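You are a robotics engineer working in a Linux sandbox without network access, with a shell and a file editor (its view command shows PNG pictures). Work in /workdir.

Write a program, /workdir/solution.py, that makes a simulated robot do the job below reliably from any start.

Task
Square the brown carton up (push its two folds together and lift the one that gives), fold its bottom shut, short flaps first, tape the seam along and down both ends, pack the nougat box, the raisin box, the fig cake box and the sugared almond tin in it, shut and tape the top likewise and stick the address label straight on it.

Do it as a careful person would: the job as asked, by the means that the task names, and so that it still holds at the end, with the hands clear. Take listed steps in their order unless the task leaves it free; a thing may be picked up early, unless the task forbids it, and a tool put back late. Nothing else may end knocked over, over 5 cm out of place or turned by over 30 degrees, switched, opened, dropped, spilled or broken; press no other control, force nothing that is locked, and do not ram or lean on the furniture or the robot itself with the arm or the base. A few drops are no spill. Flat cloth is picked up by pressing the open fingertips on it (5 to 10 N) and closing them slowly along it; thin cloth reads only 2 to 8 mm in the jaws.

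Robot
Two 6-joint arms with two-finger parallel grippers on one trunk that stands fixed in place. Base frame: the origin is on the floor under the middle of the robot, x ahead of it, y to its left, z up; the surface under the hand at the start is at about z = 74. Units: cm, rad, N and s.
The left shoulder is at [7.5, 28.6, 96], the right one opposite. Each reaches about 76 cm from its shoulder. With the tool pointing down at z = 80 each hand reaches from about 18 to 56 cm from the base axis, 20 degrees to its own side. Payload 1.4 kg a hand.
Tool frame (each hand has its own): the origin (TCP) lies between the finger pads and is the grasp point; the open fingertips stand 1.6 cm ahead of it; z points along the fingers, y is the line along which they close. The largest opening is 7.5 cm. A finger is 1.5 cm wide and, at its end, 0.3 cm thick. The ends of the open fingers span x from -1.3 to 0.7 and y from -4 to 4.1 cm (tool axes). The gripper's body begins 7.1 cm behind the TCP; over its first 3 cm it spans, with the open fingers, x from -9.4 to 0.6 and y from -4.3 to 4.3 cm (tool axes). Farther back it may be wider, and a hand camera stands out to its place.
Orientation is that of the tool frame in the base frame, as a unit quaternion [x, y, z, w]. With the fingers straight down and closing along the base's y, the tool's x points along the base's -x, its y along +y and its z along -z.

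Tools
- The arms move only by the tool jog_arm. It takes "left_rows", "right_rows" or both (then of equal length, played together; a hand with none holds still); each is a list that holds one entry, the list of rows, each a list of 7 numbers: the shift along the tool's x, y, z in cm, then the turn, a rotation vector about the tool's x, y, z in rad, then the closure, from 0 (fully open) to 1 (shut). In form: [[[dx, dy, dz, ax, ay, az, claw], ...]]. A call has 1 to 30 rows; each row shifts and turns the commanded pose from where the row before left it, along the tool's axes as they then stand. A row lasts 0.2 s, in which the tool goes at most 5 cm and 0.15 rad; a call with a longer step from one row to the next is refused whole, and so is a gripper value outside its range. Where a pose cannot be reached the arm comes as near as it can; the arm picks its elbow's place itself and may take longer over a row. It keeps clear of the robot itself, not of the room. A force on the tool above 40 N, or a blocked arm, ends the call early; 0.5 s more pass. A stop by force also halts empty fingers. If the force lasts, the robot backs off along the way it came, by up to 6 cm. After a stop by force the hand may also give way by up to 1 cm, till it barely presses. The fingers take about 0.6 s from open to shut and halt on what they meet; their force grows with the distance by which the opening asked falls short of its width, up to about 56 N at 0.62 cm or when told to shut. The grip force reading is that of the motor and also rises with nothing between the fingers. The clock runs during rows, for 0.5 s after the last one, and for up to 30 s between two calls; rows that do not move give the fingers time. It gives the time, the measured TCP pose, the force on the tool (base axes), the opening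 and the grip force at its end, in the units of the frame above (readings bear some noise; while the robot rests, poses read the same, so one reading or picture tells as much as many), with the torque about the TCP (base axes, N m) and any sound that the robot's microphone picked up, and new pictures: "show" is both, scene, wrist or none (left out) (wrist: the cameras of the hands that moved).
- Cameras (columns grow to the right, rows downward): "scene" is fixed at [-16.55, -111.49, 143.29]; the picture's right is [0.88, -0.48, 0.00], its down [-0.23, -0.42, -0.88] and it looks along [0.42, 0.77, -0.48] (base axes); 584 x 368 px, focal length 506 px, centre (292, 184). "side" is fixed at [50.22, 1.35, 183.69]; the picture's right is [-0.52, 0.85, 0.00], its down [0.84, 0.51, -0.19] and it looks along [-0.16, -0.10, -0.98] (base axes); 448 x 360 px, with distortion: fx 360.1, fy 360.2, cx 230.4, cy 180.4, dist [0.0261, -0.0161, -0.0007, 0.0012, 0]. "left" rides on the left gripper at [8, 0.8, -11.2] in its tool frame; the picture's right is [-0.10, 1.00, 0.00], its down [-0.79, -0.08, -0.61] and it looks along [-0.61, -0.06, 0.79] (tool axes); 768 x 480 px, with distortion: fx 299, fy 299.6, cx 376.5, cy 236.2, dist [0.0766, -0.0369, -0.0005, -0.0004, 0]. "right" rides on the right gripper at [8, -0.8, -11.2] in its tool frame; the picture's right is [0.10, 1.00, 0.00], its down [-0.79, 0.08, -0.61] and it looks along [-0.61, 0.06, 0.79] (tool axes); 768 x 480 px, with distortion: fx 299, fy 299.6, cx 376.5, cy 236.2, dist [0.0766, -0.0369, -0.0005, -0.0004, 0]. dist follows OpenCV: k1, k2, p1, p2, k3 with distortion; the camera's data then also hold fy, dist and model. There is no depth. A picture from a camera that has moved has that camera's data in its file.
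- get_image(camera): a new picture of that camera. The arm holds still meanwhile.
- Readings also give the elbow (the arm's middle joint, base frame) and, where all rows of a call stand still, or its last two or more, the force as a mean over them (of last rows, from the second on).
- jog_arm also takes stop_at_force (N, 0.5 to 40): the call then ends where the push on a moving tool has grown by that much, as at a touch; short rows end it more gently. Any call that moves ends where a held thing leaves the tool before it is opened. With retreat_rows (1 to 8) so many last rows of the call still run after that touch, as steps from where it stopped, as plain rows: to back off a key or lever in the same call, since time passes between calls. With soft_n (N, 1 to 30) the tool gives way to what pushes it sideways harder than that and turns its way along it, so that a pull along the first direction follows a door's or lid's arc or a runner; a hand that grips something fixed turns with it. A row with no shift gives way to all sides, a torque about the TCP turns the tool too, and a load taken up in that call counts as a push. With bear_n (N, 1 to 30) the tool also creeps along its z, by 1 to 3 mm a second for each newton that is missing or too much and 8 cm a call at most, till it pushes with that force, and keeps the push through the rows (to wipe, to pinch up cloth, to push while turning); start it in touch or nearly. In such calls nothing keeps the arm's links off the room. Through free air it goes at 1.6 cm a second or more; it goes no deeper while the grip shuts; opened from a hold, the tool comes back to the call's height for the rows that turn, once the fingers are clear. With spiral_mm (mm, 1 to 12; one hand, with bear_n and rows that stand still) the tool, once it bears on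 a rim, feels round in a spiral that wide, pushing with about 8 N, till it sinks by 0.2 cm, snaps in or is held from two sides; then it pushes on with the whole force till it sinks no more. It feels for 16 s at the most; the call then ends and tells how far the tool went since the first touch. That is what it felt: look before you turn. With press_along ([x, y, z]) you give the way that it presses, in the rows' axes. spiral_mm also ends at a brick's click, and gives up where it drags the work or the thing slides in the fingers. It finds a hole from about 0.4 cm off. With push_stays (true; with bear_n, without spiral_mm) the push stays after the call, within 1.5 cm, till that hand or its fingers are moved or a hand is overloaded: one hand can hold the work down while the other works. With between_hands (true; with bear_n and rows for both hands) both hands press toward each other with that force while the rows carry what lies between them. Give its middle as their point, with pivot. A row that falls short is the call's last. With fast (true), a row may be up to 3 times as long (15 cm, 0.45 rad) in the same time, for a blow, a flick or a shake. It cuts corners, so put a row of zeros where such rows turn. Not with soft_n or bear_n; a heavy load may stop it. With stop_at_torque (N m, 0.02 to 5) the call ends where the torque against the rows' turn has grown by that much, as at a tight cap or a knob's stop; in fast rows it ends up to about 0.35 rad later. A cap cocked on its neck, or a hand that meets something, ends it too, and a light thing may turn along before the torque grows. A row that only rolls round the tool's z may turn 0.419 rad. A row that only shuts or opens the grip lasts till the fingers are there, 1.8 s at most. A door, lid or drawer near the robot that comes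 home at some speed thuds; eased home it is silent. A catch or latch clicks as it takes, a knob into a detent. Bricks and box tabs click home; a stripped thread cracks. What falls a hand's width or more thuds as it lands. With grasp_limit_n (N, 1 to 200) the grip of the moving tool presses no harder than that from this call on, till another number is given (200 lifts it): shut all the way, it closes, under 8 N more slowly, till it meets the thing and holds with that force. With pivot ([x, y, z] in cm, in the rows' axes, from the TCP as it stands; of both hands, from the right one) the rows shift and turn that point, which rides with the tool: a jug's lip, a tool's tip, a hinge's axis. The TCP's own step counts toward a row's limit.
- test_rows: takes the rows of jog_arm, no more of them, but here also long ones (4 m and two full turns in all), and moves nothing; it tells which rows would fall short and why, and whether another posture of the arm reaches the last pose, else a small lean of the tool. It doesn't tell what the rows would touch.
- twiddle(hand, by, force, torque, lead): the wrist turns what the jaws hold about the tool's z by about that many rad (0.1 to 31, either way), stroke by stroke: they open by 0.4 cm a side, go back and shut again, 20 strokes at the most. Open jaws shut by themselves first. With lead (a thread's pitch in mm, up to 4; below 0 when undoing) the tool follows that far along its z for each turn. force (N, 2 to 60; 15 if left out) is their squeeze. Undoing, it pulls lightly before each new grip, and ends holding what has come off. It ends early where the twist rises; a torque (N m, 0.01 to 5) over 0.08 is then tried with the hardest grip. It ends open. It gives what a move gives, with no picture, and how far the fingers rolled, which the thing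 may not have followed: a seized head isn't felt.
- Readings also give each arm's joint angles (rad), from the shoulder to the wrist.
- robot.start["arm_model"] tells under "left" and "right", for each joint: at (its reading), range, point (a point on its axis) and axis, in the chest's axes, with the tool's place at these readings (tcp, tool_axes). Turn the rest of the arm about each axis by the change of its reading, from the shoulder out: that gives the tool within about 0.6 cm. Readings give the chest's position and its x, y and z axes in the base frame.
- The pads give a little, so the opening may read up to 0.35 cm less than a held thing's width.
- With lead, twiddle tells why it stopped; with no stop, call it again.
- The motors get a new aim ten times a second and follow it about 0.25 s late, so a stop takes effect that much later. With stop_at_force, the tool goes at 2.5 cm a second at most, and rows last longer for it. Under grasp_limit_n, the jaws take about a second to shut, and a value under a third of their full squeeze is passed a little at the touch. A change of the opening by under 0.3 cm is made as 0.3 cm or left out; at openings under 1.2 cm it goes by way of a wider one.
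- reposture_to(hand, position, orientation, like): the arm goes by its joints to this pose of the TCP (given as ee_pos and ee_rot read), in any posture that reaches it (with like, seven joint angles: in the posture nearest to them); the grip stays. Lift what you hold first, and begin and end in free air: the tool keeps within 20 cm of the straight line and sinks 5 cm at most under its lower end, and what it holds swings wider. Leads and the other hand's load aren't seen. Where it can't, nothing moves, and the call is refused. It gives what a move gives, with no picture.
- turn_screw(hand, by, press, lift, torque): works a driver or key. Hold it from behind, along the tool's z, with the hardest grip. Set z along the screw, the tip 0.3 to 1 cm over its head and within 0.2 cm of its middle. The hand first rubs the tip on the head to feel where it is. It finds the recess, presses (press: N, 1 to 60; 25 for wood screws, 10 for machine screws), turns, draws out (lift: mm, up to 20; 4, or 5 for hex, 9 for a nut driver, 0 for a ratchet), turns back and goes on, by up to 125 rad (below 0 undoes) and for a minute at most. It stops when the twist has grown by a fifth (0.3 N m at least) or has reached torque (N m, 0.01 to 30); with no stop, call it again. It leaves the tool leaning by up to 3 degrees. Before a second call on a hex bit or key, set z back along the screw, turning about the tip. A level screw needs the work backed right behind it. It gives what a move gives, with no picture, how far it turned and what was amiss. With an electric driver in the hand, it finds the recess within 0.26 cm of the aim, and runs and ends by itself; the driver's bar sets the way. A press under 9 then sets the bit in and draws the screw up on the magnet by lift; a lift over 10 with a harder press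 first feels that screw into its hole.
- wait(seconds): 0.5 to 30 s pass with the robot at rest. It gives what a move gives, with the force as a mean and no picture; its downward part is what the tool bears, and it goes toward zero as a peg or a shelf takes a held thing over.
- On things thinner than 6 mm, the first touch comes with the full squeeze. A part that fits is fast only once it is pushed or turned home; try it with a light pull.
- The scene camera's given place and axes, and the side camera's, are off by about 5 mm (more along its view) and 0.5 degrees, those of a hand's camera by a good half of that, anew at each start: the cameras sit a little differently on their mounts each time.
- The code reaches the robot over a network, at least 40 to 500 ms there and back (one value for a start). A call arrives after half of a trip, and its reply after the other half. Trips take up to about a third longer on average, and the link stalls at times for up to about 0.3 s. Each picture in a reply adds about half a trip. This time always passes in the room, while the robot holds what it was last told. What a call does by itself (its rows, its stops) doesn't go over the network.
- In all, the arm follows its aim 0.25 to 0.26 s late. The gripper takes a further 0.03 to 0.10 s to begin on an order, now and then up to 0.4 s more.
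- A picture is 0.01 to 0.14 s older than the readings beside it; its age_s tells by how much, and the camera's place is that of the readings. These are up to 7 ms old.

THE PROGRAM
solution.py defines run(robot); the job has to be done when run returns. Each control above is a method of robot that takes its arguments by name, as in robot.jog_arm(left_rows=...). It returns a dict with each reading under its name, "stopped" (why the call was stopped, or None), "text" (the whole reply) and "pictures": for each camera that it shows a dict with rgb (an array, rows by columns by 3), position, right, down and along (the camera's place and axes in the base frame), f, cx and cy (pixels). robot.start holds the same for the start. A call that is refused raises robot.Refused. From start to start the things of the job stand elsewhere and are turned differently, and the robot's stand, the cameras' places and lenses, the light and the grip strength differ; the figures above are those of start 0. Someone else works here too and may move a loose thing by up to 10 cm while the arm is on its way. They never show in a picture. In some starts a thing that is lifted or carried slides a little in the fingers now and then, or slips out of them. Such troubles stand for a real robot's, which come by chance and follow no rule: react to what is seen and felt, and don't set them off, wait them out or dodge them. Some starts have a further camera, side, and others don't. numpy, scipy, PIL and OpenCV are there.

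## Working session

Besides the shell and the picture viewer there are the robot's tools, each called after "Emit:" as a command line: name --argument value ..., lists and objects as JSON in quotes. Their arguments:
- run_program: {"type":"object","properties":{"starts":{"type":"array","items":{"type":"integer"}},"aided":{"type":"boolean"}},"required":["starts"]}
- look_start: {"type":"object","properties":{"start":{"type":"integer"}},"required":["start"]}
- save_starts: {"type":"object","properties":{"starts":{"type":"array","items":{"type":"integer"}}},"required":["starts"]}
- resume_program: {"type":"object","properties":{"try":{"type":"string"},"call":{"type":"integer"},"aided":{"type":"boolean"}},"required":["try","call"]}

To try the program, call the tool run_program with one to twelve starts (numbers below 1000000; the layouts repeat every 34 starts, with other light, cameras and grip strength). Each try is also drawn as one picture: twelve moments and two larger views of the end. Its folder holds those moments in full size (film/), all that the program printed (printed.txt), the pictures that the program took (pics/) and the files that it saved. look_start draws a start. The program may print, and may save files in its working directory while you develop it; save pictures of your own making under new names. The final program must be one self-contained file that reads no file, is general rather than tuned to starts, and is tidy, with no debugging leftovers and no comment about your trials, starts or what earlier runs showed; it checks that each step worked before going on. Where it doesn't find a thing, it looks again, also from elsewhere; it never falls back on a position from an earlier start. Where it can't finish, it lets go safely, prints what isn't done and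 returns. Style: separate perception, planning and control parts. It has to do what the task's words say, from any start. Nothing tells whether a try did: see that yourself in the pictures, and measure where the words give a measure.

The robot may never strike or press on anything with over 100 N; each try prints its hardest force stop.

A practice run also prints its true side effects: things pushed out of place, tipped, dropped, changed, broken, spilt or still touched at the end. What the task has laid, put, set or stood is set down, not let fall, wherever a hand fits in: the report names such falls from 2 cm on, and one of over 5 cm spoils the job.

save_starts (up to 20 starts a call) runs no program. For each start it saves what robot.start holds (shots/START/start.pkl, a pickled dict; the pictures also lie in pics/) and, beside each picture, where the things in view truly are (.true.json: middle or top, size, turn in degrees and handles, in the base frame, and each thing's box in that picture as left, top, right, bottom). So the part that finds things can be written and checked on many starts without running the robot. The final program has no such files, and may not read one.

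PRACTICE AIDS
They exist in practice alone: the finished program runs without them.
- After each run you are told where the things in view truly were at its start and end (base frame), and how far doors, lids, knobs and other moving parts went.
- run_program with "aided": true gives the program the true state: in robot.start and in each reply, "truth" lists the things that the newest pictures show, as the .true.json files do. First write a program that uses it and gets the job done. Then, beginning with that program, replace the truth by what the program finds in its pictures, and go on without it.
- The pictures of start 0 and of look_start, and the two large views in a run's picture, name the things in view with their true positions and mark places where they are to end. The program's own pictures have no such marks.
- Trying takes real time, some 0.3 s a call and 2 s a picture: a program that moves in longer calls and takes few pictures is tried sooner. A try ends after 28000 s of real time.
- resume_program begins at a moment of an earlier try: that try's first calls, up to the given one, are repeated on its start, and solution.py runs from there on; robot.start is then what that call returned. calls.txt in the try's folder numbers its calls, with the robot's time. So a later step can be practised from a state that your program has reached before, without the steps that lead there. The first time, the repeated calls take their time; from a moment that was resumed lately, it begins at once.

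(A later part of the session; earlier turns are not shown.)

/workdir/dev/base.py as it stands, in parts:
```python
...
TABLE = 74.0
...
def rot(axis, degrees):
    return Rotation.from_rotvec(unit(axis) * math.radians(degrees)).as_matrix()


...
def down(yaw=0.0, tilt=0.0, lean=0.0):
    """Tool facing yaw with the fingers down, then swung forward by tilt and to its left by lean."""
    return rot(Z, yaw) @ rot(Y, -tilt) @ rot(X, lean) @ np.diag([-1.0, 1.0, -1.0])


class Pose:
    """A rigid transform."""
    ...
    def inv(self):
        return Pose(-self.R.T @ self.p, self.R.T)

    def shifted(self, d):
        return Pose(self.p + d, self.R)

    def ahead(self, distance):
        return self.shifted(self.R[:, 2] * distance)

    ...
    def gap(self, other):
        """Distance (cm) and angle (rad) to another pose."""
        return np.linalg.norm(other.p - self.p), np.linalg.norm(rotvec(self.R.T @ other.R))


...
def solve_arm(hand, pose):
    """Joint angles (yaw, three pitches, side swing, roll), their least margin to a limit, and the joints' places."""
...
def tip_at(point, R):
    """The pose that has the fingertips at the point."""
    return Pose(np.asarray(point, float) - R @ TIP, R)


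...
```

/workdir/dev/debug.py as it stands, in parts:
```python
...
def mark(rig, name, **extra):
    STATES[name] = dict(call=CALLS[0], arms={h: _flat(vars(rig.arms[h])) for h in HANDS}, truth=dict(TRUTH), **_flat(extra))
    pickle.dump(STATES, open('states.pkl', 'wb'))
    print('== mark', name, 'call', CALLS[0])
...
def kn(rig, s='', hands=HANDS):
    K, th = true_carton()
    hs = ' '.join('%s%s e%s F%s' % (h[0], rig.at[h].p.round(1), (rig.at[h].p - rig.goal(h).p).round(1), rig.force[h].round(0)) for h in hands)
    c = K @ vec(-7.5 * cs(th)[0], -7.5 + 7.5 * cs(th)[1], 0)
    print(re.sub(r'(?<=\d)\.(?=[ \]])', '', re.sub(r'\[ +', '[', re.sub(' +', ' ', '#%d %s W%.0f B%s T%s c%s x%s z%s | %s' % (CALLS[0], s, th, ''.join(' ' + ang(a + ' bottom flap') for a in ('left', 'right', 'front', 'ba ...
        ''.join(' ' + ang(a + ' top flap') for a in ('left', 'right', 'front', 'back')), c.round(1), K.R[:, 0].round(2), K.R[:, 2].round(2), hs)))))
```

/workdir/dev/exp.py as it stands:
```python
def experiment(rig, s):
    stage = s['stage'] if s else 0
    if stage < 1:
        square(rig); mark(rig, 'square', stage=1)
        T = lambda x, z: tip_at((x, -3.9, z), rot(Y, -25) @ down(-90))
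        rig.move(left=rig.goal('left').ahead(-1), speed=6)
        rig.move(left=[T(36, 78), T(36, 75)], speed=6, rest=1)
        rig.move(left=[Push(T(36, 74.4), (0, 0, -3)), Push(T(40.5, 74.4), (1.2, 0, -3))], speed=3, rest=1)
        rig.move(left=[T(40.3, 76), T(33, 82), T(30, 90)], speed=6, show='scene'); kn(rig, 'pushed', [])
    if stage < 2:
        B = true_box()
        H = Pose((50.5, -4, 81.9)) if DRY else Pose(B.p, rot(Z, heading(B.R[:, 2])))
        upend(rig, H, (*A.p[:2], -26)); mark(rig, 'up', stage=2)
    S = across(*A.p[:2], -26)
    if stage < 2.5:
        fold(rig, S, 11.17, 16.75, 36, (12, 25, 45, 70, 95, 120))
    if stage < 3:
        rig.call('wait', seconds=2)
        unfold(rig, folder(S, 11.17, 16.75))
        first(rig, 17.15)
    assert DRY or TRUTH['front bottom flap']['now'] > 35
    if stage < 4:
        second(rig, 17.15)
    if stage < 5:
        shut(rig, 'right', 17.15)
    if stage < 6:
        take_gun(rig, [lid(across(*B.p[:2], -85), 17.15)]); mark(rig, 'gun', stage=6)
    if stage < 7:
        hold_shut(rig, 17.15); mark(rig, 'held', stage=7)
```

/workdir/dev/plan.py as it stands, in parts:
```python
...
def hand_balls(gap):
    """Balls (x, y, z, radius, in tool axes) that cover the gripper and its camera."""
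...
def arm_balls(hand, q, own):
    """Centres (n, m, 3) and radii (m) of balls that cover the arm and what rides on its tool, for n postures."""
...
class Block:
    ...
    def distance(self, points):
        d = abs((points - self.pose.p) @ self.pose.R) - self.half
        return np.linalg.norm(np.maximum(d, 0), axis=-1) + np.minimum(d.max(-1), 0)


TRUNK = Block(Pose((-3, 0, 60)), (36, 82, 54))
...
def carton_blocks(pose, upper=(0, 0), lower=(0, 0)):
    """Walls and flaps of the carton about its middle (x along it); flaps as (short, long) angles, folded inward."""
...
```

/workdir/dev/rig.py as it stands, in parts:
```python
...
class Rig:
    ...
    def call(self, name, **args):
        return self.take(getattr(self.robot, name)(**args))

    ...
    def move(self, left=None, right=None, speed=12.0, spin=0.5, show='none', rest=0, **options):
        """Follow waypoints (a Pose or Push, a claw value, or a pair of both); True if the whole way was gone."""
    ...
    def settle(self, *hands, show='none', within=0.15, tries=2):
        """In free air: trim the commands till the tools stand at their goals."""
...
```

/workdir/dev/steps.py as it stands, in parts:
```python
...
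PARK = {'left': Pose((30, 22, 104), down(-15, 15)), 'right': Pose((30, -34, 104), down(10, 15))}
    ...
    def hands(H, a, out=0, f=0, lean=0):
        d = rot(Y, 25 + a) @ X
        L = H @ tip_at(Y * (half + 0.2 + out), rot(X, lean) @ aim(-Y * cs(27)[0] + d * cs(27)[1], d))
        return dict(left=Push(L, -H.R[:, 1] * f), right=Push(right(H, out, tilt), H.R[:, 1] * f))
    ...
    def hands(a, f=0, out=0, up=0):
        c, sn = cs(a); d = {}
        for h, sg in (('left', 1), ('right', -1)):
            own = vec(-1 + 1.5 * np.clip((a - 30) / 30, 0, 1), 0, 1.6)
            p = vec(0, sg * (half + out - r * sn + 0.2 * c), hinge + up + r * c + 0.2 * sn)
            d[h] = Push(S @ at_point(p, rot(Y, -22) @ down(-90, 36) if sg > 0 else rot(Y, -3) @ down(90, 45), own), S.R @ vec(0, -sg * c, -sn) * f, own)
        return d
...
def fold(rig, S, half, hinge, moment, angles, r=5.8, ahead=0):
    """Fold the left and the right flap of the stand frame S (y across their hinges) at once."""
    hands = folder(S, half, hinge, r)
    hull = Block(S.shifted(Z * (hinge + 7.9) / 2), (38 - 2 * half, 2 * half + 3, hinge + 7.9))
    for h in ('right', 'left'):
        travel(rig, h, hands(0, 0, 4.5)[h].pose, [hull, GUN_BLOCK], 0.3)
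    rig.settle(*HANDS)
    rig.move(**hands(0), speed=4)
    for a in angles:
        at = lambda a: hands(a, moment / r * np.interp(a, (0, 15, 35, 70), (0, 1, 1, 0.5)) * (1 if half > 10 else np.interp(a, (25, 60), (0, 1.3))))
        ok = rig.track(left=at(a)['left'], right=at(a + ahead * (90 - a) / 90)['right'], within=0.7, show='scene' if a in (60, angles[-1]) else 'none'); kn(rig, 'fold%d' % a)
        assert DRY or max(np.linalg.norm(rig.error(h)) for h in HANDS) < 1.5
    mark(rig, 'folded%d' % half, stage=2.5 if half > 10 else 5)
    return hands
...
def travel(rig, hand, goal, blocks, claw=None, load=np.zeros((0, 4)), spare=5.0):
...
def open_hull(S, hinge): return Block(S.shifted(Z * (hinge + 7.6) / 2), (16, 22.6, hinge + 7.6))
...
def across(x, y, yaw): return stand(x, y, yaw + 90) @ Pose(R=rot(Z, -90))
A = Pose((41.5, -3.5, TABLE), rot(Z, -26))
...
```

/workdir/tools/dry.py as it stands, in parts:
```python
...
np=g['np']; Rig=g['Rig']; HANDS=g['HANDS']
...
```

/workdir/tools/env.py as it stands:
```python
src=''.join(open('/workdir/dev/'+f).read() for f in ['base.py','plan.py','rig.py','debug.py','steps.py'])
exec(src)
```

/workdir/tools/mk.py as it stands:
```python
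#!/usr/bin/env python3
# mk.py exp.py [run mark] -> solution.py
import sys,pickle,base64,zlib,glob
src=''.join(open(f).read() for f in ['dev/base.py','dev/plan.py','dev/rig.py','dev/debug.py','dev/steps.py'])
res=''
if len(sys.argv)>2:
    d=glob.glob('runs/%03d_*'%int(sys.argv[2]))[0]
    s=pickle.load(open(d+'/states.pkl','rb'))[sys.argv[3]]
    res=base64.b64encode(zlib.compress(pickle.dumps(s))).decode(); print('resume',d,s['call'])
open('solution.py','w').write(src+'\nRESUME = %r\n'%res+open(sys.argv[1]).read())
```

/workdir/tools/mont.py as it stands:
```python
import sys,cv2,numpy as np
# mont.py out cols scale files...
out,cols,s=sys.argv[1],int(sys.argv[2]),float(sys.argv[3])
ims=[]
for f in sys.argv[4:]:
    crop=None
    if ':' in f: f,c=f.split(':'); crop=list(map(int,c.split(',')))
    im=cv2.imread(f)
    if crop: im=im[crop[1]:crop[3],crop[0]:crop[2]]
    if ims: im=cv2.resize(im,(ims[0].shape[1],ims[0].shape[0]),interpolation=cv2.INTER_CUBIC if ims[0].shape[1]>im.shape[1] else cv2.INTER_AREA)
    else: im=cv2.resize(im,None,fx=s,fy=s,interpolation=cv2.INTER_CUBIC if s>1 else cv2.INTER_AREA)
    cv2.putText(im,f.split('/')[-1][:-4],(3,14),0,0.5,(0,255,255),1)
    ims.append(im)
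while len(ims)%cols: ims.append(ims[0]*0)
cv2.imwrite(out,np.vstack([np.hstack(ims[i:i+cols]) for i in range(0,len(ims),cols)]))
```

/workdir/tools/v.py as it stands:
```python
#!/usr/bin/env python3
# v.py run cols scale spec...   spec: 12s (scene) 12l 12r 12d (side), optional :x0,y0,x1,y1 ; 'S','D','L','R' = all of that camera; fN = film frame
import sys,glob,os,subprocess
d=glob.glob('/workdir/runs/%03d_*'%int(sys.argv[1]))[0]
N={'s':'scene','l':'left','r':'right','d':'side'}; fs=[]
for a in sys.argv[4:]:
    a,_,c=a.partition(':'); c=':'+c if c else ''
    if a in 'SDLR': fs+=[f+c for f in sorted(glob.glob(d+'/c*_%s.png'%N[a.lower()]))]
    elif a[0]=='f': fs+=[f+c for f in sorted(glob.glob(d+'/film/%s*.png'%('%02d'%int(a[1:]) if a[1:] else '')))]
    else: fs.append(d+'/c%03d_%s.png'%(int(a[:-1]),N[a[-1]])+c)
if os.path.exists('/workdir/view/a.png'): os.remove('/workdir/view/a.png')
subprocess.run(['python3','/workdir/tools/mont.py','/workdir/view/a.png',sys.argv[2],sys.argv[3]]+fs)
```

Emit:
run_program --starts '[42]' --aided true

```text
start 42: the program ran to its end; ended at 192 s after 85 calls; force stops 0; side effects: pc carton left bottom is still touched; picture: runs/066_start42/film.png
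truly, at the start (base frame, cm): brown carton middle [44.7, -4.5, 74.2], turned -90.0 degrees; nougat box middle [39.6, 37.1, 75.2], turned -98.0 degrees; brown carton inside top [40.5, -4.5, 81.8], turned -90.0 degrees; raisin box middle [32.9, 23.4, 75.8], turned 22.0 degrees; fig cake box middle [29.1, 12.1, 75.5], turned 95.0 degrees; sugared almond tin middle [50.3, 34.2, 76.9], turned -42.0 degrees; address label middle [55.2, 23.0, 81.5], turned -90.0 degrees; brown carton front bottom flap middle [36.1, -4.5, 74.2], turned to 0.0 degrees (shut 90.0, open 0.0); brown carton left bottom flap middle [36.5, -1.0, 74.8], turned to 0.0 degrees (shut 90.0, open 0.0); brown carton back bottom flap middle [36.1, -19.5, 75.1], turned to 0.0 degrees (shut 90.0, open 0.0); brown carton left wall middle [44.7, -1.0, 74.8], turned to 2.0 degrees (shut 90.0, open 0.0); brown carton right bottom flap middle [36.5, -23.0, 74.4], turned to -0.0 degrees (shut 90.0, open 0.0); brown carton back wall middle [44.7, -19.5, 75.1], turned to 178.0 degrees (shut 90.0, open 0.0); brown carton right wall middle [44.7, -23.0, 74.4], turned to 2.0 degrees (shut 90.0, open 0.0); label feeder middle [57.8, 23.0, 77.7], turned -90.0 degrees; brown carton left top flap middle [52.9, -1.0, 74.8], turned to 0.0 degrees (shut 90.0, open 0.0)
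truly, at the end (base frame, cm): brown carton middle [31.5, -8.4, 86.4], turned -108.0 degrees; nougat box middle [39.6, 37.1, 75.2], turned -98.0 degrees; brown carton inside top [38.8, -10.7, 90.6], turned -108.0 degrees; raisin box middle [32.9, 23.4, 75.8], turned 22.0 degrees; fig cake box middle [29.1, 12.1, 75.5], turned 95.0 degrees; sugared almond tin middle [50.3, 34.2, 76.9], turned -42.0 degrees; address label middle [55.2, 23.0, 81.5], turned -90.0 degrees; brown carton left bottom flap middle [41.9, -0.8, 94.6], turned to 4.9 degrees (shut 90.0, open 0.0); brown carton back bottom flap middle [45.8, -14.0, 95.0], turned to -1.4 degrees (shut 90.0, open 0.0); brown carton front bottom flap middle [31.5, -8.4, 95.0], turned to -0.0 degrees (shut 90.0, open 0.0); brown carton left wall middle [42.0, -0.5, 86.4], turned to 85.9 degrees (shut 90.0, open 0.0); brown carton right bottom flap middle [35.9, -20.1, 94.1], turned to 30.1 degrees (shut 90.0, open 0.0); brown carton back wall middle [45.8, -14.0, 86.4], turned to 94.1 degrees (shut 90.0, open 0.0); brown carton right wall middle [35.2, -21.9, 86.4], turned to 85.9 degrees (shut 90.0, open 0.0); brown carton left top flap middle [42.0, -0.5, 78.2], turned to 0.0 degrees (shut 90.0, open 0.0); brown carton back top flap middle [45.7, -14.0, 77.8], turned to 0.3 degrees (shut 90.0, open 0.0)
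truly, parts that move: brown carton front bottom flap turns from 90 (shut) to 0 (open) degrees: 0 at the start, -1.3 to 0 on the way, -0 at the end; brown carton left bottom flap turns from 90 (shut) to 0 (open) degrees: 0 at the start, -1 to 16.9 on the way, 4.9 at the end; brown carton back bottom flap turns from 90 (shut) to 0 (open) degrees: 0 at the start, -1.4 to 1.6 on the way, -1.4 at the end; brown carton left wall turns from 90 (shut) to 0 (open) degrees: 2 at the start, 2 to 135 on the way, 85.9 at the end; brown carton right bottom flap turns from 90 (shut) to 0 (open) degrees: -0 at the start, -1 to 55.7 on the way, 30.1 at the end; brown carton back wall turns from 90 (shut) to 0 (open) degrees: 178 at the start, 45 to 178 on the way, 94.1 at the end; brown carton right wall turns from 90 (shut) to 0 (open) degrees: 2 at the start, 2 to 90.2 on the way, 85.9 at the end; brown carton left top flap turns from 90 (shut) to 0 (open) degrees: 0 at the start, 0 to 0 on the way, 0 at the end
.01 1 0 ] z[1 0.01 -0.01] | r[43.9 -17.8 86.9] e[-0.1 -0.3 -0.2] F[-3 -2 -1]
== mark upright call 42
#43 over W135 B -0 1 -0 -1 T 0 -0~ 1 0 c[46.2 1.7 79.6] x[-0.02 1 -0 ] z[1 0.02 -0 ] | r[44.4 -8 83.9] e[-0.1 -0.2 0.3] F[-3 -3 3]
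#44 back W84 B -0 1 -0 -1 T 0~ -0~ 1 0 c[46.3 -4.5 81.8] x[-0.01 1 -0 ] z[1 0.01 0 ] | 
#45 over W135 B -0 1 -0 -1 T 0 -0~ 1 0 c[46.2 1.7 79.6] x[-0.01 1 -0 ] z[1 0.01 -0 ] | r[44.2 -7.8 84 ] e[-0.2 -0.1 0.4] F[-3 -4 4]
#46 back W89 B -0 1 -0 -1 T 0~ -0~ 1 0 c[46.3 -3.7 81.9] x[-0.02 1 0 ] z[1 0.02 -0 ] | 
#47 unpinned W89 B -0 1 -0 -1 T 0~ -0 1~ 0 c[46.3 -3.7 81.9] x[-0.01 1 0 ] z[1 0.01 -0 ] | 
== mark square call 47
#51 pushed W87 B -0 1 -0 2 T 0~ -0 1~ 0 c[50.6 -4.4 81.9] x[-0.01 1 0 ] z[1 0.01 0 ] | 
== mark around call 60
#61 pinch 0.31 0.31 W90 B -1 -1 0 2 T 0 -0 1~ 0~ c[50.9 -4.1 81.9] x[-0.01 1 0 ] z[1 0.01 -0 ] | 
#62 half W90 B 0 -0 0 2 T 0 -0 1~ 0~ c[48.2 -5.6 89 ] x[0.22 0.98 -0.01] z[0.61 -0.15 -0.78] | 
#67 regrip 0.31 0.31 W88 B 1 -1 0 2 T 0 -0 1~ 0~ c[48.1 -5.4 88.8] x[0.21 0.98 -0.03] z[0.61 -0.15 -0.78] | 
#72 regrip 0.31 0.29 W89 B -1 2 0 2 T 0 -0 1~ 0~ c[48.2 -5.7 88.5] x[0.2 0.98 -0 ] z[0.61 -0.13 -0.78] | 
#73 down W90 B -0 2 0 2 T 0 -0 1~ 0~ c[42.3 -4.3 86.6] x[0.43 0.9 0.01] z[-0.01 0.02 -1 ] | l[44.6 6.5 98.2] e[0.2 -0.4 0.5] F[2 -1 -1] r[35.2 -12.6 98 ] e[0.6 0.6 0.3] F[-0 0 2]
#75 free W90 B -0 1 -0 1 T 0 -0 1~ 0~ c[42.2 -4.2 86.4] x[0.43 0.9 0 ] z[0 0 -1] | 
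== mark up call 75
#81 fold12 W90 B 8 11 -0 1 T 0 -0 1~ 0~ c[42.2 -4.1 86.4] x[0.42 0.91 -0 ] z[-0 -0 -1] | l[46.6 6.4 97 ] e[-0.5 -0.2 -0.1] F[3 3 0] r[37.2 -14.6 97.2] e[0.2 0.3 0.3] F[-2 -4 0]
#82 fold25 W90 B 13 16 -0 1 T 0 -0 1~ 0~ c[42.2 -4.1 86.4] x[0.42 0.91 -0 ] z[-0 -0 -1] | l[46.5 6.1 96.5] e[-0 0.5 -0.2] F[4 6 1] r[37.2 -14.3 96.2] e[-0.3 -0.5 -0.3] F[-4 -5 2]
#85 fold45 W86 B 5 30 -0 -1 T 0 -0~ 1~ 0 c[38.7 -11.1 86.4] x[0.3 0.95 0 ] z[0 0 -1] | l[42.5 -0 96.4] e[-2.9 -3.6 0.4] F[-4 1 -1] r[39.5 -10.1 97.1] e[1 1.7 1.2] F[-3 -1 0]
Traceback (most recent call last):
  File "solution.py", line 610, in run
    experiment(rig, restore(rig))
    ~~~~~~~~~~^^^^^^^^^^^^^^^^^^^
  File "solution.py", line 920, in experiment
    fold(rig, S, 11.17, 16.75, 36, (12, 25, 45, 70, 95, 120))
    ~~~~^^^^^^^^^^^^^^^^^^^^^^^^^^^^^^^^^^^^^^^^^^^^^^^^^^^^^
  File "solution.py", line 743, in fold
    assert DRY or max(np.linalg.norm(rig.error(h)) for h in HANDS) < 1.5
           ^^^^^^^^^^^^^^^^^^^^^^^^^^^^^^^^^^^^^^^^^^^^^^^^^^^^^^^^^^^^^
AssertionError
```

```bash
cd /workdir
python3 - <<'E'
s=open('/workdir/dev/steps.py').read()
s=s.replace("moment / r * np.interp(a, (0, 15, 35, 70), (0, 1, 1, 0.5)) * (1 if half > 10 else np.interp(a, (25, 60), (0, 1.3))))","moment / r * np.interp(a, (25, 50), (0, 1)))")
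s=s.replace("hands(0, 0, 4.5)[h].pose, [hull","hands(22, 0, 4.5, 1)[h].pose, [hull").replace("rig.move(**hands(0), speed=4)","rig.move(**hands(22), speed=4)")
s+='''def short_grip(sg, S, hinge, a, back=0):
    return (S @ Pose((3.2, 11.17 * sg, hinge - 0.4), rot(X, a * sg)) @ tip_at((0, 0, 4.6), down(0, 38))).ahead(-back)
def crease(rig, sg, hinge):
    S = across(*A.p[:2], -26)
    G = lambda a, back=0: short_grip(sg, S, hinge, a, back)
    travel(rig, 'left', G(0).shifted(Z * 6), [open_hull(S, hinge)], 0.4); rig.settle('left')
    rig.move(left=G(0), rest=1, speed=8); rig.settle('left')
    rig.move(left=1, rest=5, grasp_limit_n=45); kn(rig, 'pinch %.2f' % rig.gap['left'], ['left'])
    for a in (25, 50):
        rig.move(left=[G(a - 12), G(a)], speed=8, rest=1, show='scene'); kn(rig, 'crease%d' % a, ['left'])
    rig.call('wait', seconds=2)
    rig.move(left=G(28), speed=8); rig.move(left=0.6, rest=2)
    rig.move(left=[G(28, 3), G(20, 7)], speed=8, show='scene'); kn(rig, 'let go', [])
'''
open('/workdir/dev/steps.py','w').write(s)
s=open('/workdir/dev/exp.py').read()
s=s.replace("""    S = across(*A.p[:2], -26)
    if stage < 2.5:
        fold(rig, S, 11.17, 16.75, 36, (12, 25, 45, 70, 95, 120))""","""    if stage < 2.2:
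        travel(rig, 'right', PARK['right'], [open_hull(across(*A.p[:2], -26), 17.15)])
        crease(rig, -1, 17.15); crease(rig, 1, 17.15); mark(rig, 'creased', stage=2.2)
    S = across(*A.p[:2], -26)
    if stage < 2.5:
        fold(rig, S, 11.17, 16.75, 18, (38, 55, 75, 98, 122))""")
open('/workdir/dev/exp.py','w').write(s)
E
python3 tools/mk.py dev/exp.py 66 up; python3 tools/dry.py | grep -v ==
```

```text
resume runs/066_start42 75
travel left margin -0.02 [-1.    0.94  0.34  1.28  0.33  0.45] room [2.12 2.39] [27.1 18.9 34.3  2.4 39.5 32.  30.6 43.6 36.4 28.8  7.7]
no route
dry time 3 s, calls 76
```

```bash
cd /workdir; cat > /tmp/a.py <<'E'
exec(open('/workdir/tools/env.py').read())
own=hand_balls(0.35); body=np.r_[own[[0]+list(range(19,len(own)))],[(x,.8,-12.2,.6) for x in (1.5,2.5,3.5,5,6)]]
for hinge in (17.15,9.95):
  S=A
  bl=carton_blocks(S@Pose(Z*(hinge-4.8),rot(Z,90)),upper=(0,0))
  longs=[b for b in bl if abs((S.inv()@b.pose.p)[0])>5 and b.pose.p[2]>TABLE+hinge]
  for t,x,r in ((34,2,4.6),(34,3,4.6),(40,2,4.6),(40,3,4.6),(46,2.5,4.6)):
    o=[]
    for sg in (-1,1):
      G=lambda a,b=0:(S @ Pose((x, 11.17 * sg, hinge - 0.4), rot(X, a * sg)) @ tip_at((0, 0, r), down(0, t))).ahead(-b)
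      for a,b in ((0,5.5),(0,0),(40,0),(50,0),(58,0)):
        q,m,_=solve_arm('left',G(a,b)); cc,rr=arm_balls('left',q,body)
        o.append('%.2f/%.1f'%(m,min((w.distance(cc)-rr).min() for w in longs)))
      o.append('|')
    print(hinge,t,x,' '.join(o))
E
python3 /tmp/a.py
```

```text
17.15 34 2 0.19/8.2 0.21/3.9 1.16/1.9 1.00/0.3 0.89/-0.4 | 0.70/8.2 0.84/3.9 0.72/1.9 0.58/0.8 0.45/-0.2 |
17.15 34 3 0.12/8.4 0.14/3.1 1.08/1.5 1.00/-0.1 0.88/-0.4 | 0.69/8.4 0.79/3.1 0.64/1.5 0.58/-0.0 0.45/-0.4 |
17.15 40 2 0.47/7.2 0.45/3.8 1.24/1.7 1.09/0.1 0.99/-1.3 | 0.90/7.2 1.03/3.8 0.75/1.8 0.59/0.4 0.46/-1.3 |
17.15 40 3 0.41/7.3 0.38/2.9 1.23/1.1 1.09/-0.3 0.98/-0.5 | 0.89/7.3 1.02/2.9 0.75/1.1 0.59/0.5 0.47/-0.4 |
17.15 46 2.5 0.73/6.2 0.65/3.1 1.19/1.2 1.09/-0.2 1.01/-1.4 | 1.09/6.2 1.21/3.1 0.77/1.4 0.61/-0.2 0.50/-1.4 |
9.95 34 2 0.55/8.2 0.50/3.9 1.16/1.9 1.00/0.3 0.89/-0.4 | 0.99/8.2 1.11/3.9 0.74/1.9 0.58/0.8 0.45/-0.2 |
9.95 34 3 0.48/8.4 0.43/3.1 1.15/1.5 1.00/-0.1 0.88/-0.4 | 0.97/8.4 1.09/3.1 0.75/1.5 0.58/-0.0 0.45/-0.4 |
9.95 40 2 0.84/7.2 0.74/3.8 1.16/1.7 1.07/0.1 0.93/-1.3 | 1.17/7.2 1.24/3.8 0.75/1.8 0.59/0.4 0.46/-1.3 |
9.95 40 3 0.77/7.3 0.66/2.9 1.21/1.1 1.09/-0.3 0.96/-0.5 | 1.17/7.3 1.28/2.9 0.75/1.1 0.59/0.5 0.47/-0.4 |
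9.95 46 2.5 1.08/6.2 0.94/3.1 1.08/1.2 0.98/-0.2 0.79/-1.4 | 1.03/6.2 1.12/3.1 0.77/1.4 0.61/-0.2 0.50/-1.4 |
```

```bash
cd /workdir; sed -i 's/Pose((3.2, 11.17 \* sg, hinge - 0.4), rot(X, a \* sg)) @ tip_at((0, 0, 4.6), down(0, 38))/Pose((1.8, 11.17 * sg, hinge - 0.4), rot(X, a * sg)) @ tip_at((0, 0, 4.8), down(0, 36))/; s/G(0).shifted(Z \* 6), \[open_hull/G(0, 5.8), [open_hull/; s/for a in (25, 50):/for a in (25, 52):/' dev/steps.py; python3 tools/mk.py dev/exp.py 66 up; python3 tools/dry.py | grep -v ==
```

```text
resume runs/066_start42 75
dry time 158 s, calls 143Traceback (most recent call last):
  File "solution.py", line 610, in run
    experiment(rig, restore(rig))
    ~~~~~~~~~~^^^^^^^^^^^^^^^^^^^
  File "solution.py", line 947, in experiment
    take_gun(rig, [lid(across(*B.p[:2], -85), 17.15)]); mark(rig, 'gun', stage=6)
                               ^
UnboundLocalError: cannot access local variable 'B' where it is not associated with a value
```

```bash
cd /workdir; sed -i 's/        B = true_box()/        T0 = true_box()/; s/Pose(B.p, rot(Z, heading(B.R\[:, 2\])))/Pose(T0.p, rot(Z, heading(T0.R[:, 2])))/' dev/exp.py; python3 tools/mk.py dev/exp.py 66 up; python3 tools/dry.py | grep -v ==
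```

```text
resume runs/066_start42 75
dry time 177 s, calls 151
```

Emit:
resume_program --try "066_start42" --call 75 --aided true

```text
start 42: the program ran to its end; ended at 371 s after 90 calls; force stops 0; side effects: none; picture: runs/067_start42/film.png
truly, at the start (base frame, cm): brown carton middle [44.7, -4.5, 74.2], turned -90.0 degrees; nougat box middle [39.6, 37.1, 75.2], turned -98.0 degrees; brown carton inside top [40.5, -4.5, 81.8], turned -90.0 degrees; raisin box middle [32.9, 23.4, 75.8], turned 22.0 degrees; fig cake box middle [29.1, 12.1, 75.5], turned 95.0 degrees; sugared almond tin middle [50.3, 34.2, 76.9], turned -42.0 degrees; address label middle [55.2, 23.0, 81.5], turned -90.0 degrees; brown carton front bottom flap middle [36.1, -4.5, 74.2], turned to 0.0 degrees (shut 90.0, open 0.0); brown carton left bottom flap middle [36.5, -1.0, 74.8], turned to 0.0 degrees (shut 90.0, open 0.0); brown carton back bottom flap middle [36.1, -19.5, 75.1], turned to 0.0 degrees (shut 90.0, open 0.0); brown carton left wall middle [44.7, -1.0, 74.8], turned to 2.0 degrees (shut 90.0, open 0.0); brown carton right bottom flap middle [36.5, -23.0, 74.4], turned to -0.0 degrees (shut 90.0, open 0.0); brown carton back wall middle [44.7, -19.5, 75.1], turned to 178.0 degrees (shut 90.0, open 0.0); brown carton right wall middle [44.7, -23.0, 74.4], turned to 2.0 degrees (shut 90.0, open 0.0); label feeder middle [57.8, 23.0, 77.7], turned -90.0 degrees; brown carton left top flap middle [52.9, -1.0, 74.8], turned to 0.0 degrees (shut 90.0, open 0.0)
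truly, at the end (base frame, cm): brown carton middle [49.3, -10.6, 86.4], turned 165.0 degrees; nougat box middle [39.6, 37.1, 75.2], turned -98.0 degrees; brown carton inside top [47.3, -18.0, 90.6], turned 165.0 degrees; raisin box middle [32.9, 23.4, 75.8], turned 22.0 degrees; fig cake box middle [29.1, 12.1, 75.5], turned 95.0 degrees; sugared almond tin middle [50.3, 34.2, 76.9], turned -42.0 degrees; address label middle [55.2, 23.0, 81.5], turned -90.0 degrees; brown carton front bottom flap middle [48.8, -12.5, 94.5], turned to 30.9 degrees (shut 90.0, open 0.0); brown carton right bottom flap middle [40.1, -16.1, 91.2], turned to 84.3 degrees (shut 90.0, open 0.0); brown carton left bottom flap middle [54.4, -20.0, 91.1], turned to 85.2 degrees (shut 90.0, open 0.0); brown carton back bottom flap middle [45.6, -23.8, 94.6], turned to 25.9 degrees (shut 90.0, open 0.0); brown carton right wall middle [36.5, -15.1, 86.4], turned to 89.6 degrees (shut 90.0, open 0.0); brown carton back wall middle [45.2, -25.4, 86.4], turned to 90.4 degrees (shut 90.0, open 0.0); brown carton front top flap middle [49.4, -10.6, 77.8], turned to -0.7 degrees (shut 90.0, open 0.0); brown carton left wall middle [58.0, -21.0, 86.4], turned to 89.6 degrees (shut 90.0, open 0.0); brown carton right top flap middle [36.5, -15.0, 78.2], turned to -0.0 degrees (shut 90.0, open 0.0)
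truly, parts that move: brown carton front bottom flap turns from 90 (shut) to 0 (open) degrees: 0 at the start, -4.2 to 72.3 on the way, 30.9 at the end; brown carton left bottom flap turns from 90 (shut) to 0 (open) degrees: 0 at the start, -1 to 138.1 on the way, 85.2 at the end; brown carton back bottom flap turns from 90 (shut) to 0 (open) degrees: 0 at the start, -1.5 to 48.5 on the way, 25.9 at the end; brown carton left wall turns from 90 (shut) to 0 (open) degrees: 2 at the start, 2 to 90.2 on the way, 89.6 at the end; brown carton right bottom flap turns from 90 (shut) to 0 (open) degrees: -0 at the start, -2.5 to 111.6 on the way, 84.3 at the end; brown carton back wall turns from 90 (shut) to 0 (open) degrees: 178 at the start, 45 to 178 on the way, 90.4 at the end; brown carton right wall turns from 90 (shut) to 0 (open) degrees: 2 at the start, 2 to 135 on the way, 89.6 at the end; brown carton left top flap turns from 90 (shut) to 0 (open) degrees: 0 at the start, 0 to 0 on the way, 0 at the end
0 0.1 -0.1] F[-1 1 1]
#135 bend38 0.26 W88 B 114 104 39 0 T 0~ -0 1~ 2 c[42.6 -3.8 86.6] x[0.46 0.89 -0 ] z[-0.02 0.01 -1 ] | r[33 -9.7 94.8] e[-0.1 0.1 -0 ] F[-3 1 2]
#136 off W87 B 93 83 39 0 T 0~ -0 1 2~ c[42.6 -3.7 86.7] x[0.46 0.89 0 ] z[-0.03 0.02 -1 ] | 
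== mark bent call 136
#137 bend54 0.26 W87 B 92 85 53 -2 T 0~ -0 1 2~ c[43.3 -3.9 86.8] x[0.48 0.88 -0 ] z[-0.05 0.03 -1 ] | r[34.2 -10.2 94.4] e[0.3 0 0.6] F[-2 -0 3]
#138 bend70 0.26 W87 B 89 88 72 -2 T 0~ -0 1 2~ c[42.9 -3.8 86.5] x[0.46 0.89 -0 ] z[-0.02 0.01 -1 ] | r[33.9 -10.4 92.8] e[-0.6 0.1 0.1] F[-1 -1 5]
#142 let go W88 B 88 83 40 -2 T 0 -0 1~ 2~ c[43.4 -4.6 86.4] x[0.48 0.88 0 ] z[-0 0 -1] | 
== mark tucked call 142
#147 pinch 0.26 W88 B 88 83 40 2 T 0~ -0 1~ 1 c[43.7 -4.6 86.4] x[0.5 0.87 -0 ] z[-0 -0 -1] | r[45.2 -16.4 95.8] e[0.1 0.1 -0 ] F[0 -0 0]
#149 carried W88 B 88 83 39 4 T 0~ -0 1~ 1 c[50.3 -10.1 86.4] x[1 0.09 -0 ] z[-0 -0 -1] | r[41.4 -18.1 95.9] e[0 0.1 0.1] F[-0 -0 1]
#150 bend15 0.26 W89 B 87 84 36 15 T 0~ -0 1~ 1 c[50.4 -10 86.6] x[1 0.1 0.01] z[0.01 -0.02 -1 ] | r[41.4 -17 95.8] e[0.1 0.2 0.2] F[-2 -1 2]
#151 bend30 0.26 W90 B 85 85 33 30 T 0~ -0 1~ 1 c[50.4 -9.9 86.8] x[0.99 0.1 0.02] z[0.03 -0.02 -1 ] | r[41.2 -16.1 95.3] e[0.1 0 0.2] F[-1 -2 2]
#152 bend50 0.26 W90 B 87 87 33 48 T 0~ -0 1~ 1 c[50.4 -9.4 87.1] x[0.99 0.12 0.03] z[0.03 -0.04 -1 ] | r[41.2 -14.8 94.7] e[0.1 0.1 0.5] F[-2 -1 2]
#153 bend70 0.26 W90 B 87 87 33 48 T 0~ -0 1~ 1 c[52.2 -7.4 89.5] x[0.97 0.14 0.18] z[0.21 -0.18 -0.96] | r[41.7 -12.2 95.9] e[0.7 1.8 3.2] F[-5 0 11]
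#157 let go W89 B 86 85 33 26 T 0~ -0 1 1 c[48.8 -13.2 86.4] x[0.95 -0.32 -0 ] z[-0 0 -1] | 
== mark second call 157
#160 shut W90 B 85 85 34 26 T 0~ -0~ 1 2 c[48.7 -13.9 86.4] x[0.95 -0.32 -0 ] z[-0 0 -1] | r[47.1 -12.5 98.8] e[0.3 0.1 1.6] F[0 1 1]
#161 shut W90 B 86 86 42 26 T 0~ -0 1 2~ c[48.6 -14.4 86.4] x[0.95 -0.31 -0 ] z[0 0 -1] | r[46.9 -12.4 97.6] e[0.1 0.1 0.9] F[-0 -0 1]
#162 shut W90 B 87 86 46 26 T 0~ -0 0 2~ c[47.9 -16.1 86.4] x[0.96 -0.28 -0 ] z[0 0 -1] | r[46.4 -12.5 95.9] e[-0.5 0.1 0 ] F[1 1 2]
#163 shut W90 B 87 86 42 26 T 0~ -0 -0 2~ c[47.3 -17.9 86.4] x[0.97 -0.26 -0 ] z[-0 0 -1] | r[46 -12.3 94.3] e[-0.8 0.3 -0.5] F[-2 0 9]
!! #164 stopped in row 2 (right hand): the held thing left the tool; the commanded pose is now the measured one
#165 abort W90 B 85 84 31 26 T 0~ -0 -1 2~ c[47.2 -18 86.4] x[0.96 -0.27 -0 ] z[0 0 -1] | l[29.7 22 103.7] e[-0.3 -0.1 -0.3] F[-1 0 0] r[46.7 -11.4 93.5] e[-0.1 1.2 -1.3] F[0 1 1]
```

```bash
cd /workdir; head -24 runs/067_start42/printed.txt | cut -c1-150; python3 tools/v.py 67 3 2 149s:200,60,480,300 152s:200,60,480,300 153s:200,60,480,300
```

```text
#83 pinch 0.26 W89 B -0 -2 -0 1 T 0~ -0 1 0 c[42.6 -3 86.4] x[0.42 0.91 -0 ] z[0 -0 -1] | l[37.8 -14.4 95.2] e[-0.1 0.1 -1.5] F[1 -2 0]
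#84 crease25 W89 B -0 20 -0 1 T 0~ -0 1 0 c[42.5 -2.3 87.1] x[0.39 0.92 -0.05] z[-0 -0.06 -1 ] | l[38.8 -12.1 96.3] e[-0.2 0.1 0.1] F[1 -1 2]
#85 crease52 W90 B -0 47 0 1 T 0~ -0 -0 0 c[43.2 -1.7 87 ] x[0.37 0.93 -0.05] z[-0.02 -0.05 -1 ] | l[40.1 -10.2 95.1] e[0.1 0.1 0.7] F[1 -1 5]
#89 let go W90 B -0 24 0 1 T 0~ -0 -0 0~ c[42.6 -2 86.4] x[0.39 0.92 -0 ] z[-0 -0 -1] | 
#96 pinch 0.24 W90 B 0 24 0 1 T 0 -0~ -0 0 c[43.1 -1.5 86.4] x[0.38 0.92 0 ] z[-0 0 -1] | l[47.7 8 96.1] e[0.1 0 -0.6] F[1 1 -1]
#97 crease25 W88 B 22 24 0 1 T 0 -0~ -0 0 c[42.8 -2.1 86.8] x[0.39 0.92 0.03] z[0.03 0.03 -1 ] | l[46.4 5.3 96.4] e[-0.3 -0.3 0.3] F[-1 1 -0]
#98 crease52 W88 B 51 24 0 1 T 0 -0~ -0 0 c[43 -2.2 86.7] x[0.4 0.92 0.03] z[0.01 0.02 -1 ] | l[45.6 3.5 94.7] e[-0.2 -0.1 0.3] F[-1 0 0]
#102 let go W87 B 26 24 0 1 T 0 -0~ -0 0~ c[42.9 -1.9 86.4] x[0.38 0.93 0 ] z[-0 0 -1] | 
== mark creased call 102
#108 fold38 W87 B 38 39 0 1 T 0 -0 -0~ 0~ c[42.9 -2 86.4] x[0.38 0.93 -0 ] z[-0 -0 -1] | l[46.1 7.1 96.4] e[-0.1 0.5 0.1] F[0 3 1] r[38.8 -10.8 95.8] 
#111 fold55 W87 B 64 62 0 0 T 0 -0 -0~ 0~ c[42.9 -2.1 86.4] x[0.38 0.93 -0 ] z[0 -0 -1] | l[45.4 5.3 95.5] e[0.1 0.3 -0.1] F[3 5 3] r[39.8 -8.5 95.5] 
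#112 fold75 W88 B 84 81 -1 0 T 0 -0 -0~ 0~ c[42.9 -2.2 86.4] x[0.37 0.93 0 ] z[0 0 -1] | l[44.8 3.5 94.6] e[0 -0.4 0.7] F[1 2 4] r[40.4 -7.3 94.3] e[0
#115 fold98 W87 B 117 112 -4 0 T 0 -0 -0~ 0~ c[42 -1.8 86.5] x[0.38 0.93 0 ] z[0.01 -0 -1 ] | l[44 3.2 91.2] e[-0.7 -0.5 -0.4] F[-1 -1 2] r[40.4 -7.2 
#116 fold122 W87 B 138 112~ -4 0 T 0 -0 -0~ 1 c[42 -1.8 86.4] x[0.38 0.93 -0 ] z[0.01 -0.01 -1 ] | l[45 4.9 89.7] e[0 0.5 0.4] F[0 -2 4] r[39.8 -8.5 8
== mark folded11 call 116
#118 free W87 B 80 77 -1 0 T 0 -0 -0~ 1~ c[42.1 -1.3 86.4] x[0.36 0.93 0 ] z[-0 0 -1] | 
#123 pinch 0.26 W89 B 80 77 6 0 T 0~ -0 1 1~ c[42.4 -1.6 86.5] x[0.39 0.92 -0 ] z[-0.02 0.01 -1 ] | r[31.7 -7.2 95.9] e[-0 -0 0.1] F[-1 -0 -1]
#125 carried W88 B 80 77 3 0 T 0~ -0 1 1~ c[42 -3.8 86.6] x[0.45 0.89 0 ] z[-0.01 0.01 -1 ] | r[30.7 -8.6 95.9] e[-0 0 0.1] F[-0 1 1]
== mark pinched call 125
#133 held W89 B 113 103 4 0 T 0~ -0 1~ 2 c[42.1 -3.8 86.4] x[0.45 0.89 -0 ] z[-0 -0 -1] | l[41.7 -9.8 91.8] e[-0.3 0.3 0 ] F[0 -1 3] r[30.6 -8.7 95.8]
#134 bend20 0.26 W88 B 114 103 21 0 T 0~ -0 1~ 2 c[42.3 -3.8 86.5] x[0.45 0.89 0 ] z[-0.01 0 -1 ] | r[31.9 -9.2 95.4] e[-0 0.1 -0.1] F[-1 1 1]
#135 bend38 0.26 W88 B 114 104 39 0 T 0~ -0 1~ 2 c[42.6 -3.8 86.6] x[0.46 0.89 -0 ] z[-0.02 0.01 -1 ] | r[33 -9.7 94.8] e[-0.1 0.1 -0 ] F[-3 1 2]
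#136 off W87 B 93 83 39 0 T 0~ -0 1 2~ c[42.6 -3.7 86.7] x[0.46 0.89 0 ] z[-0.03 0.02 -1 ] | 
== mark bent call 136
```

View /workdir/view/a.png

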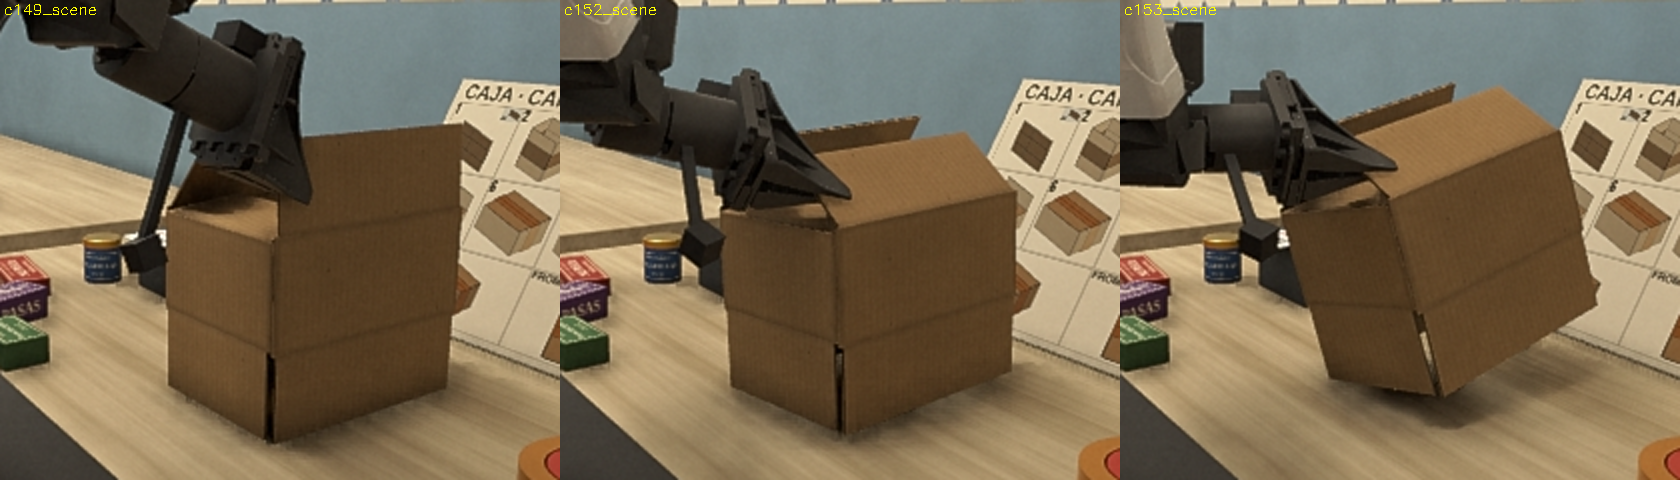

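```bash
cd /workdir
cat > /tmp/a.py <<'E'
exec(open('/workdir/tools/env.py').read())
own=hand_balls(0.35); own=np.r_[own[1:],[(-2.8,s*.6,-1.4,.7) for s in (1,-1)],[(-4.8,s*.8,-3.6,.9) for s in (1,-1)],[(-7.2,s*1,-5.3,1.1) for s in (1,-1)]]
for hinge in (17.15,9.95):
 for S in (B,Pose((53,-12,TABLE),rot(Z,-85))):
  bl=carton_blocks(S@Pose(Z*(hinge-4.8),rot(Z,90)),upper=(90,41))
  near=[b for b in bl if (S.inv()@b.pose.p)[0]<-3 and b.pose.p[2]>TABLE+hinge]
  walls=[b for b in bl if abs(b.pose.p[2]-TABLE-hinge+4.8)<.1]
  for t,y,r in ((68,-7.8,4.3),(68,-8.8,4.3),(78,-8.3,4.3),(86,-8.3,4.5),(86,-7.8,4.5)):
    o=[]
    G=lambda a,b=0:(S @ Pose((7.67, y, hinge), rot(Y, -a)) @ tip_at((0, 0, r), down(90, t))).ahead(-b)
    for a,b in ((0,5.5),(0,0),(45,0),(45,5.5),(55,0),(65,0),(72,0)):
        q,m,_=solve_arm('right',G(a,b)); cc,rr=arm_balls('right',q,own)
        c,r_=arm_balls('right',q,np.array([[-4.4,0,-10,7.]])); m=min(m,(TRUNK.distance(c)-r_).min()/10)
        o.append('%.2f/%.1f/%.1f'%(m,min((w.distance(cc)-rr).min() for w in near),min((w.distance(cc)-rr).min() for w in walls)))
    print(hinge,t,y,' '.join(o))
E
python3 /tmp/a.py
```

```text
17.15 68 -7.8 0.40/9.6/6.3 0.46/8.2/3.9 0.58/1.2/2.7 0.46/4.2/4.3 0.51/-0.4/1.8 0.43/-0.5/0.9 0.39/-0.5/0.1
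17.15 68 -8.8 0.38/9.9/6.7 0.43/8.4/3.9 0.55/1.6/2.4 0.43/5.1/4.8 0.49/0.6/1.7 0.41/0.5/0.9 0.37/0.5/0.3
17.15 78 -8.3 0.17/9.8/5.7 0.28/8.4/3.8 0.38/2.1/2.3 0.28/5.8/4.2 0.40/1.3/1.6 0.26/1.4/0.9 0.14/1.4/0.4
17.15 86 -8.3 0.02/9.8/5.2 0.18/8.4/3.9 0.19/2.9/2.2 0.13/6.5/3.9 0.10/2.3/1.5 0.00/2.3/0.8 -0.07/2.4/0.3
17.15 86 -7.8 0.03/9.7/5.0 0.19/8.3/3.9 0.19/2.5/2.1 0.15/6.2/3.6 0.11/1.8/1.3 0.01/1.9/0.6 -0.06/1.9/0.1
17.15 68 -7.8 0.44/9.6/6.3 0.53/8.2/3.9 0.60/1.2/2.7 0.52/4.2/4.3 0.60/-0.4/1.8 0.54/-0.5/0.9 0.43/-0.5/0.1
17.15 68 -8.8 0.41/9.9/6.7 0.49/8.4/3.9 0.57/1.6/2.4 0.50/5.1/4.8 0.57/0.6/1.7 0.52/0.5/0.9 0.43/0.5/0.3
17.15 78 -8.3 0.21/9.8/5.7 0.35/8.4/3.8 0.42/2.1/2.3 0.28/5.8/4.2 0.39/1.3/1.6 0.24/1.4/0.9 0.14/1.4/0.4
17.15 86 -8.3 0.07/9.8/5.2 0.25/8.4/3.9 0.20/2.9/2.2 0.15/6.5/3.9 0.11/2.3/1.5 0.02/2.3/0.8 -0.05/2.4/0.3
17.15 86 -7.8 0.08/9.7/5.0 0.26/8.3/3.9 0.20/2.5/2.1 0.17/6.2/3.6 0.12/1.8/1.3 0.03/1.9/0.6 -0.04/1.9/0.1
9.95 68 -7.8 0.18/9.6/6.3 0.31/8.2/3.9 0.50/1.2/2.7 0.43/4.2/4.3 0.51/-0.4/1.8 0.35/-0.5/0.9 0.20/-0.5/0.1
9.95 68 -8.8 0.16/9.9/6.7 0.27/8.4/3.9 0.47/1.6/2.4 0.41/5.1/4.8 0.49/0.6/1.7 0.33/0.5/0.9 0.19/0.5/0.3
9.95 78 -8.3 -0.00/9.8/5.7 0.17/8.4/3.8 0.11/2.1/2.3 0.15/5.8/4.2 0.02/1.3/1.6 -0.09/1.4/0.9 -0.18/1.4/0.4
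9.95 86 -8.3 -0.40/9.8/5.2 -0.20/8.4/3.9 -0.26/2.9/2.2 -0.40/6.5/3.9 -0.31/2.3/1.5 -0.36/2.3/0.8 -0.41/2.4/0.3
9.95 86 -7.8 -0.37/9.7/5.0 -0.19/8.3/3.9 -0.24/2.5/2.1 -0.39/6.2/3.6 -0.29/1.8/1.3 -0.35/1.9/0.6 -0.39/1.9/0.1
9.95 68 -7.8 0.24/9.6/6.3 0.38/8.2/3.9 0.53/1.2/2.7 0.42/4.2/4.3 0.44/-0.4/1.8 0.28/-0.5/0.9 0.14/-0.5/0.1
9.95 68 -8.8 0.21/9.9/6.7 0.35/8.4/3.9 0.49/1.6/2.4 0.39/5.1/4.8 0.44/0.6/1.7 0.27/0.5/0.9 0.13/0.5/0.3
9.95 78 -8.3 0.05/9.8/5.7 0.25/8.4/3.8 0.10/2.1/2.3 0.08/5.8/4.2 0.01/1.3/1.6 -0.10/1.4/0.9 -0.18/1.4/0.4
9.95 86 -8.3 -0.32/9.8/5.2 -0.14/8.4/3.9 -0.22/2.9/2.2 -0.40/6.5/3.9 -0.28/2.3/1.5 -0.33/2.3/0.8 -0.38/2.4/0.3
9.95 86 -7.8 -0.30/9.7/5.0 -0.12/8.3/3.9 -0.21/2.5/2.1 -0.38/6.2/3.6 -0.26/1.8/1.3 -0.32/1.9/0.6 -0.36/1.9/0.1
```

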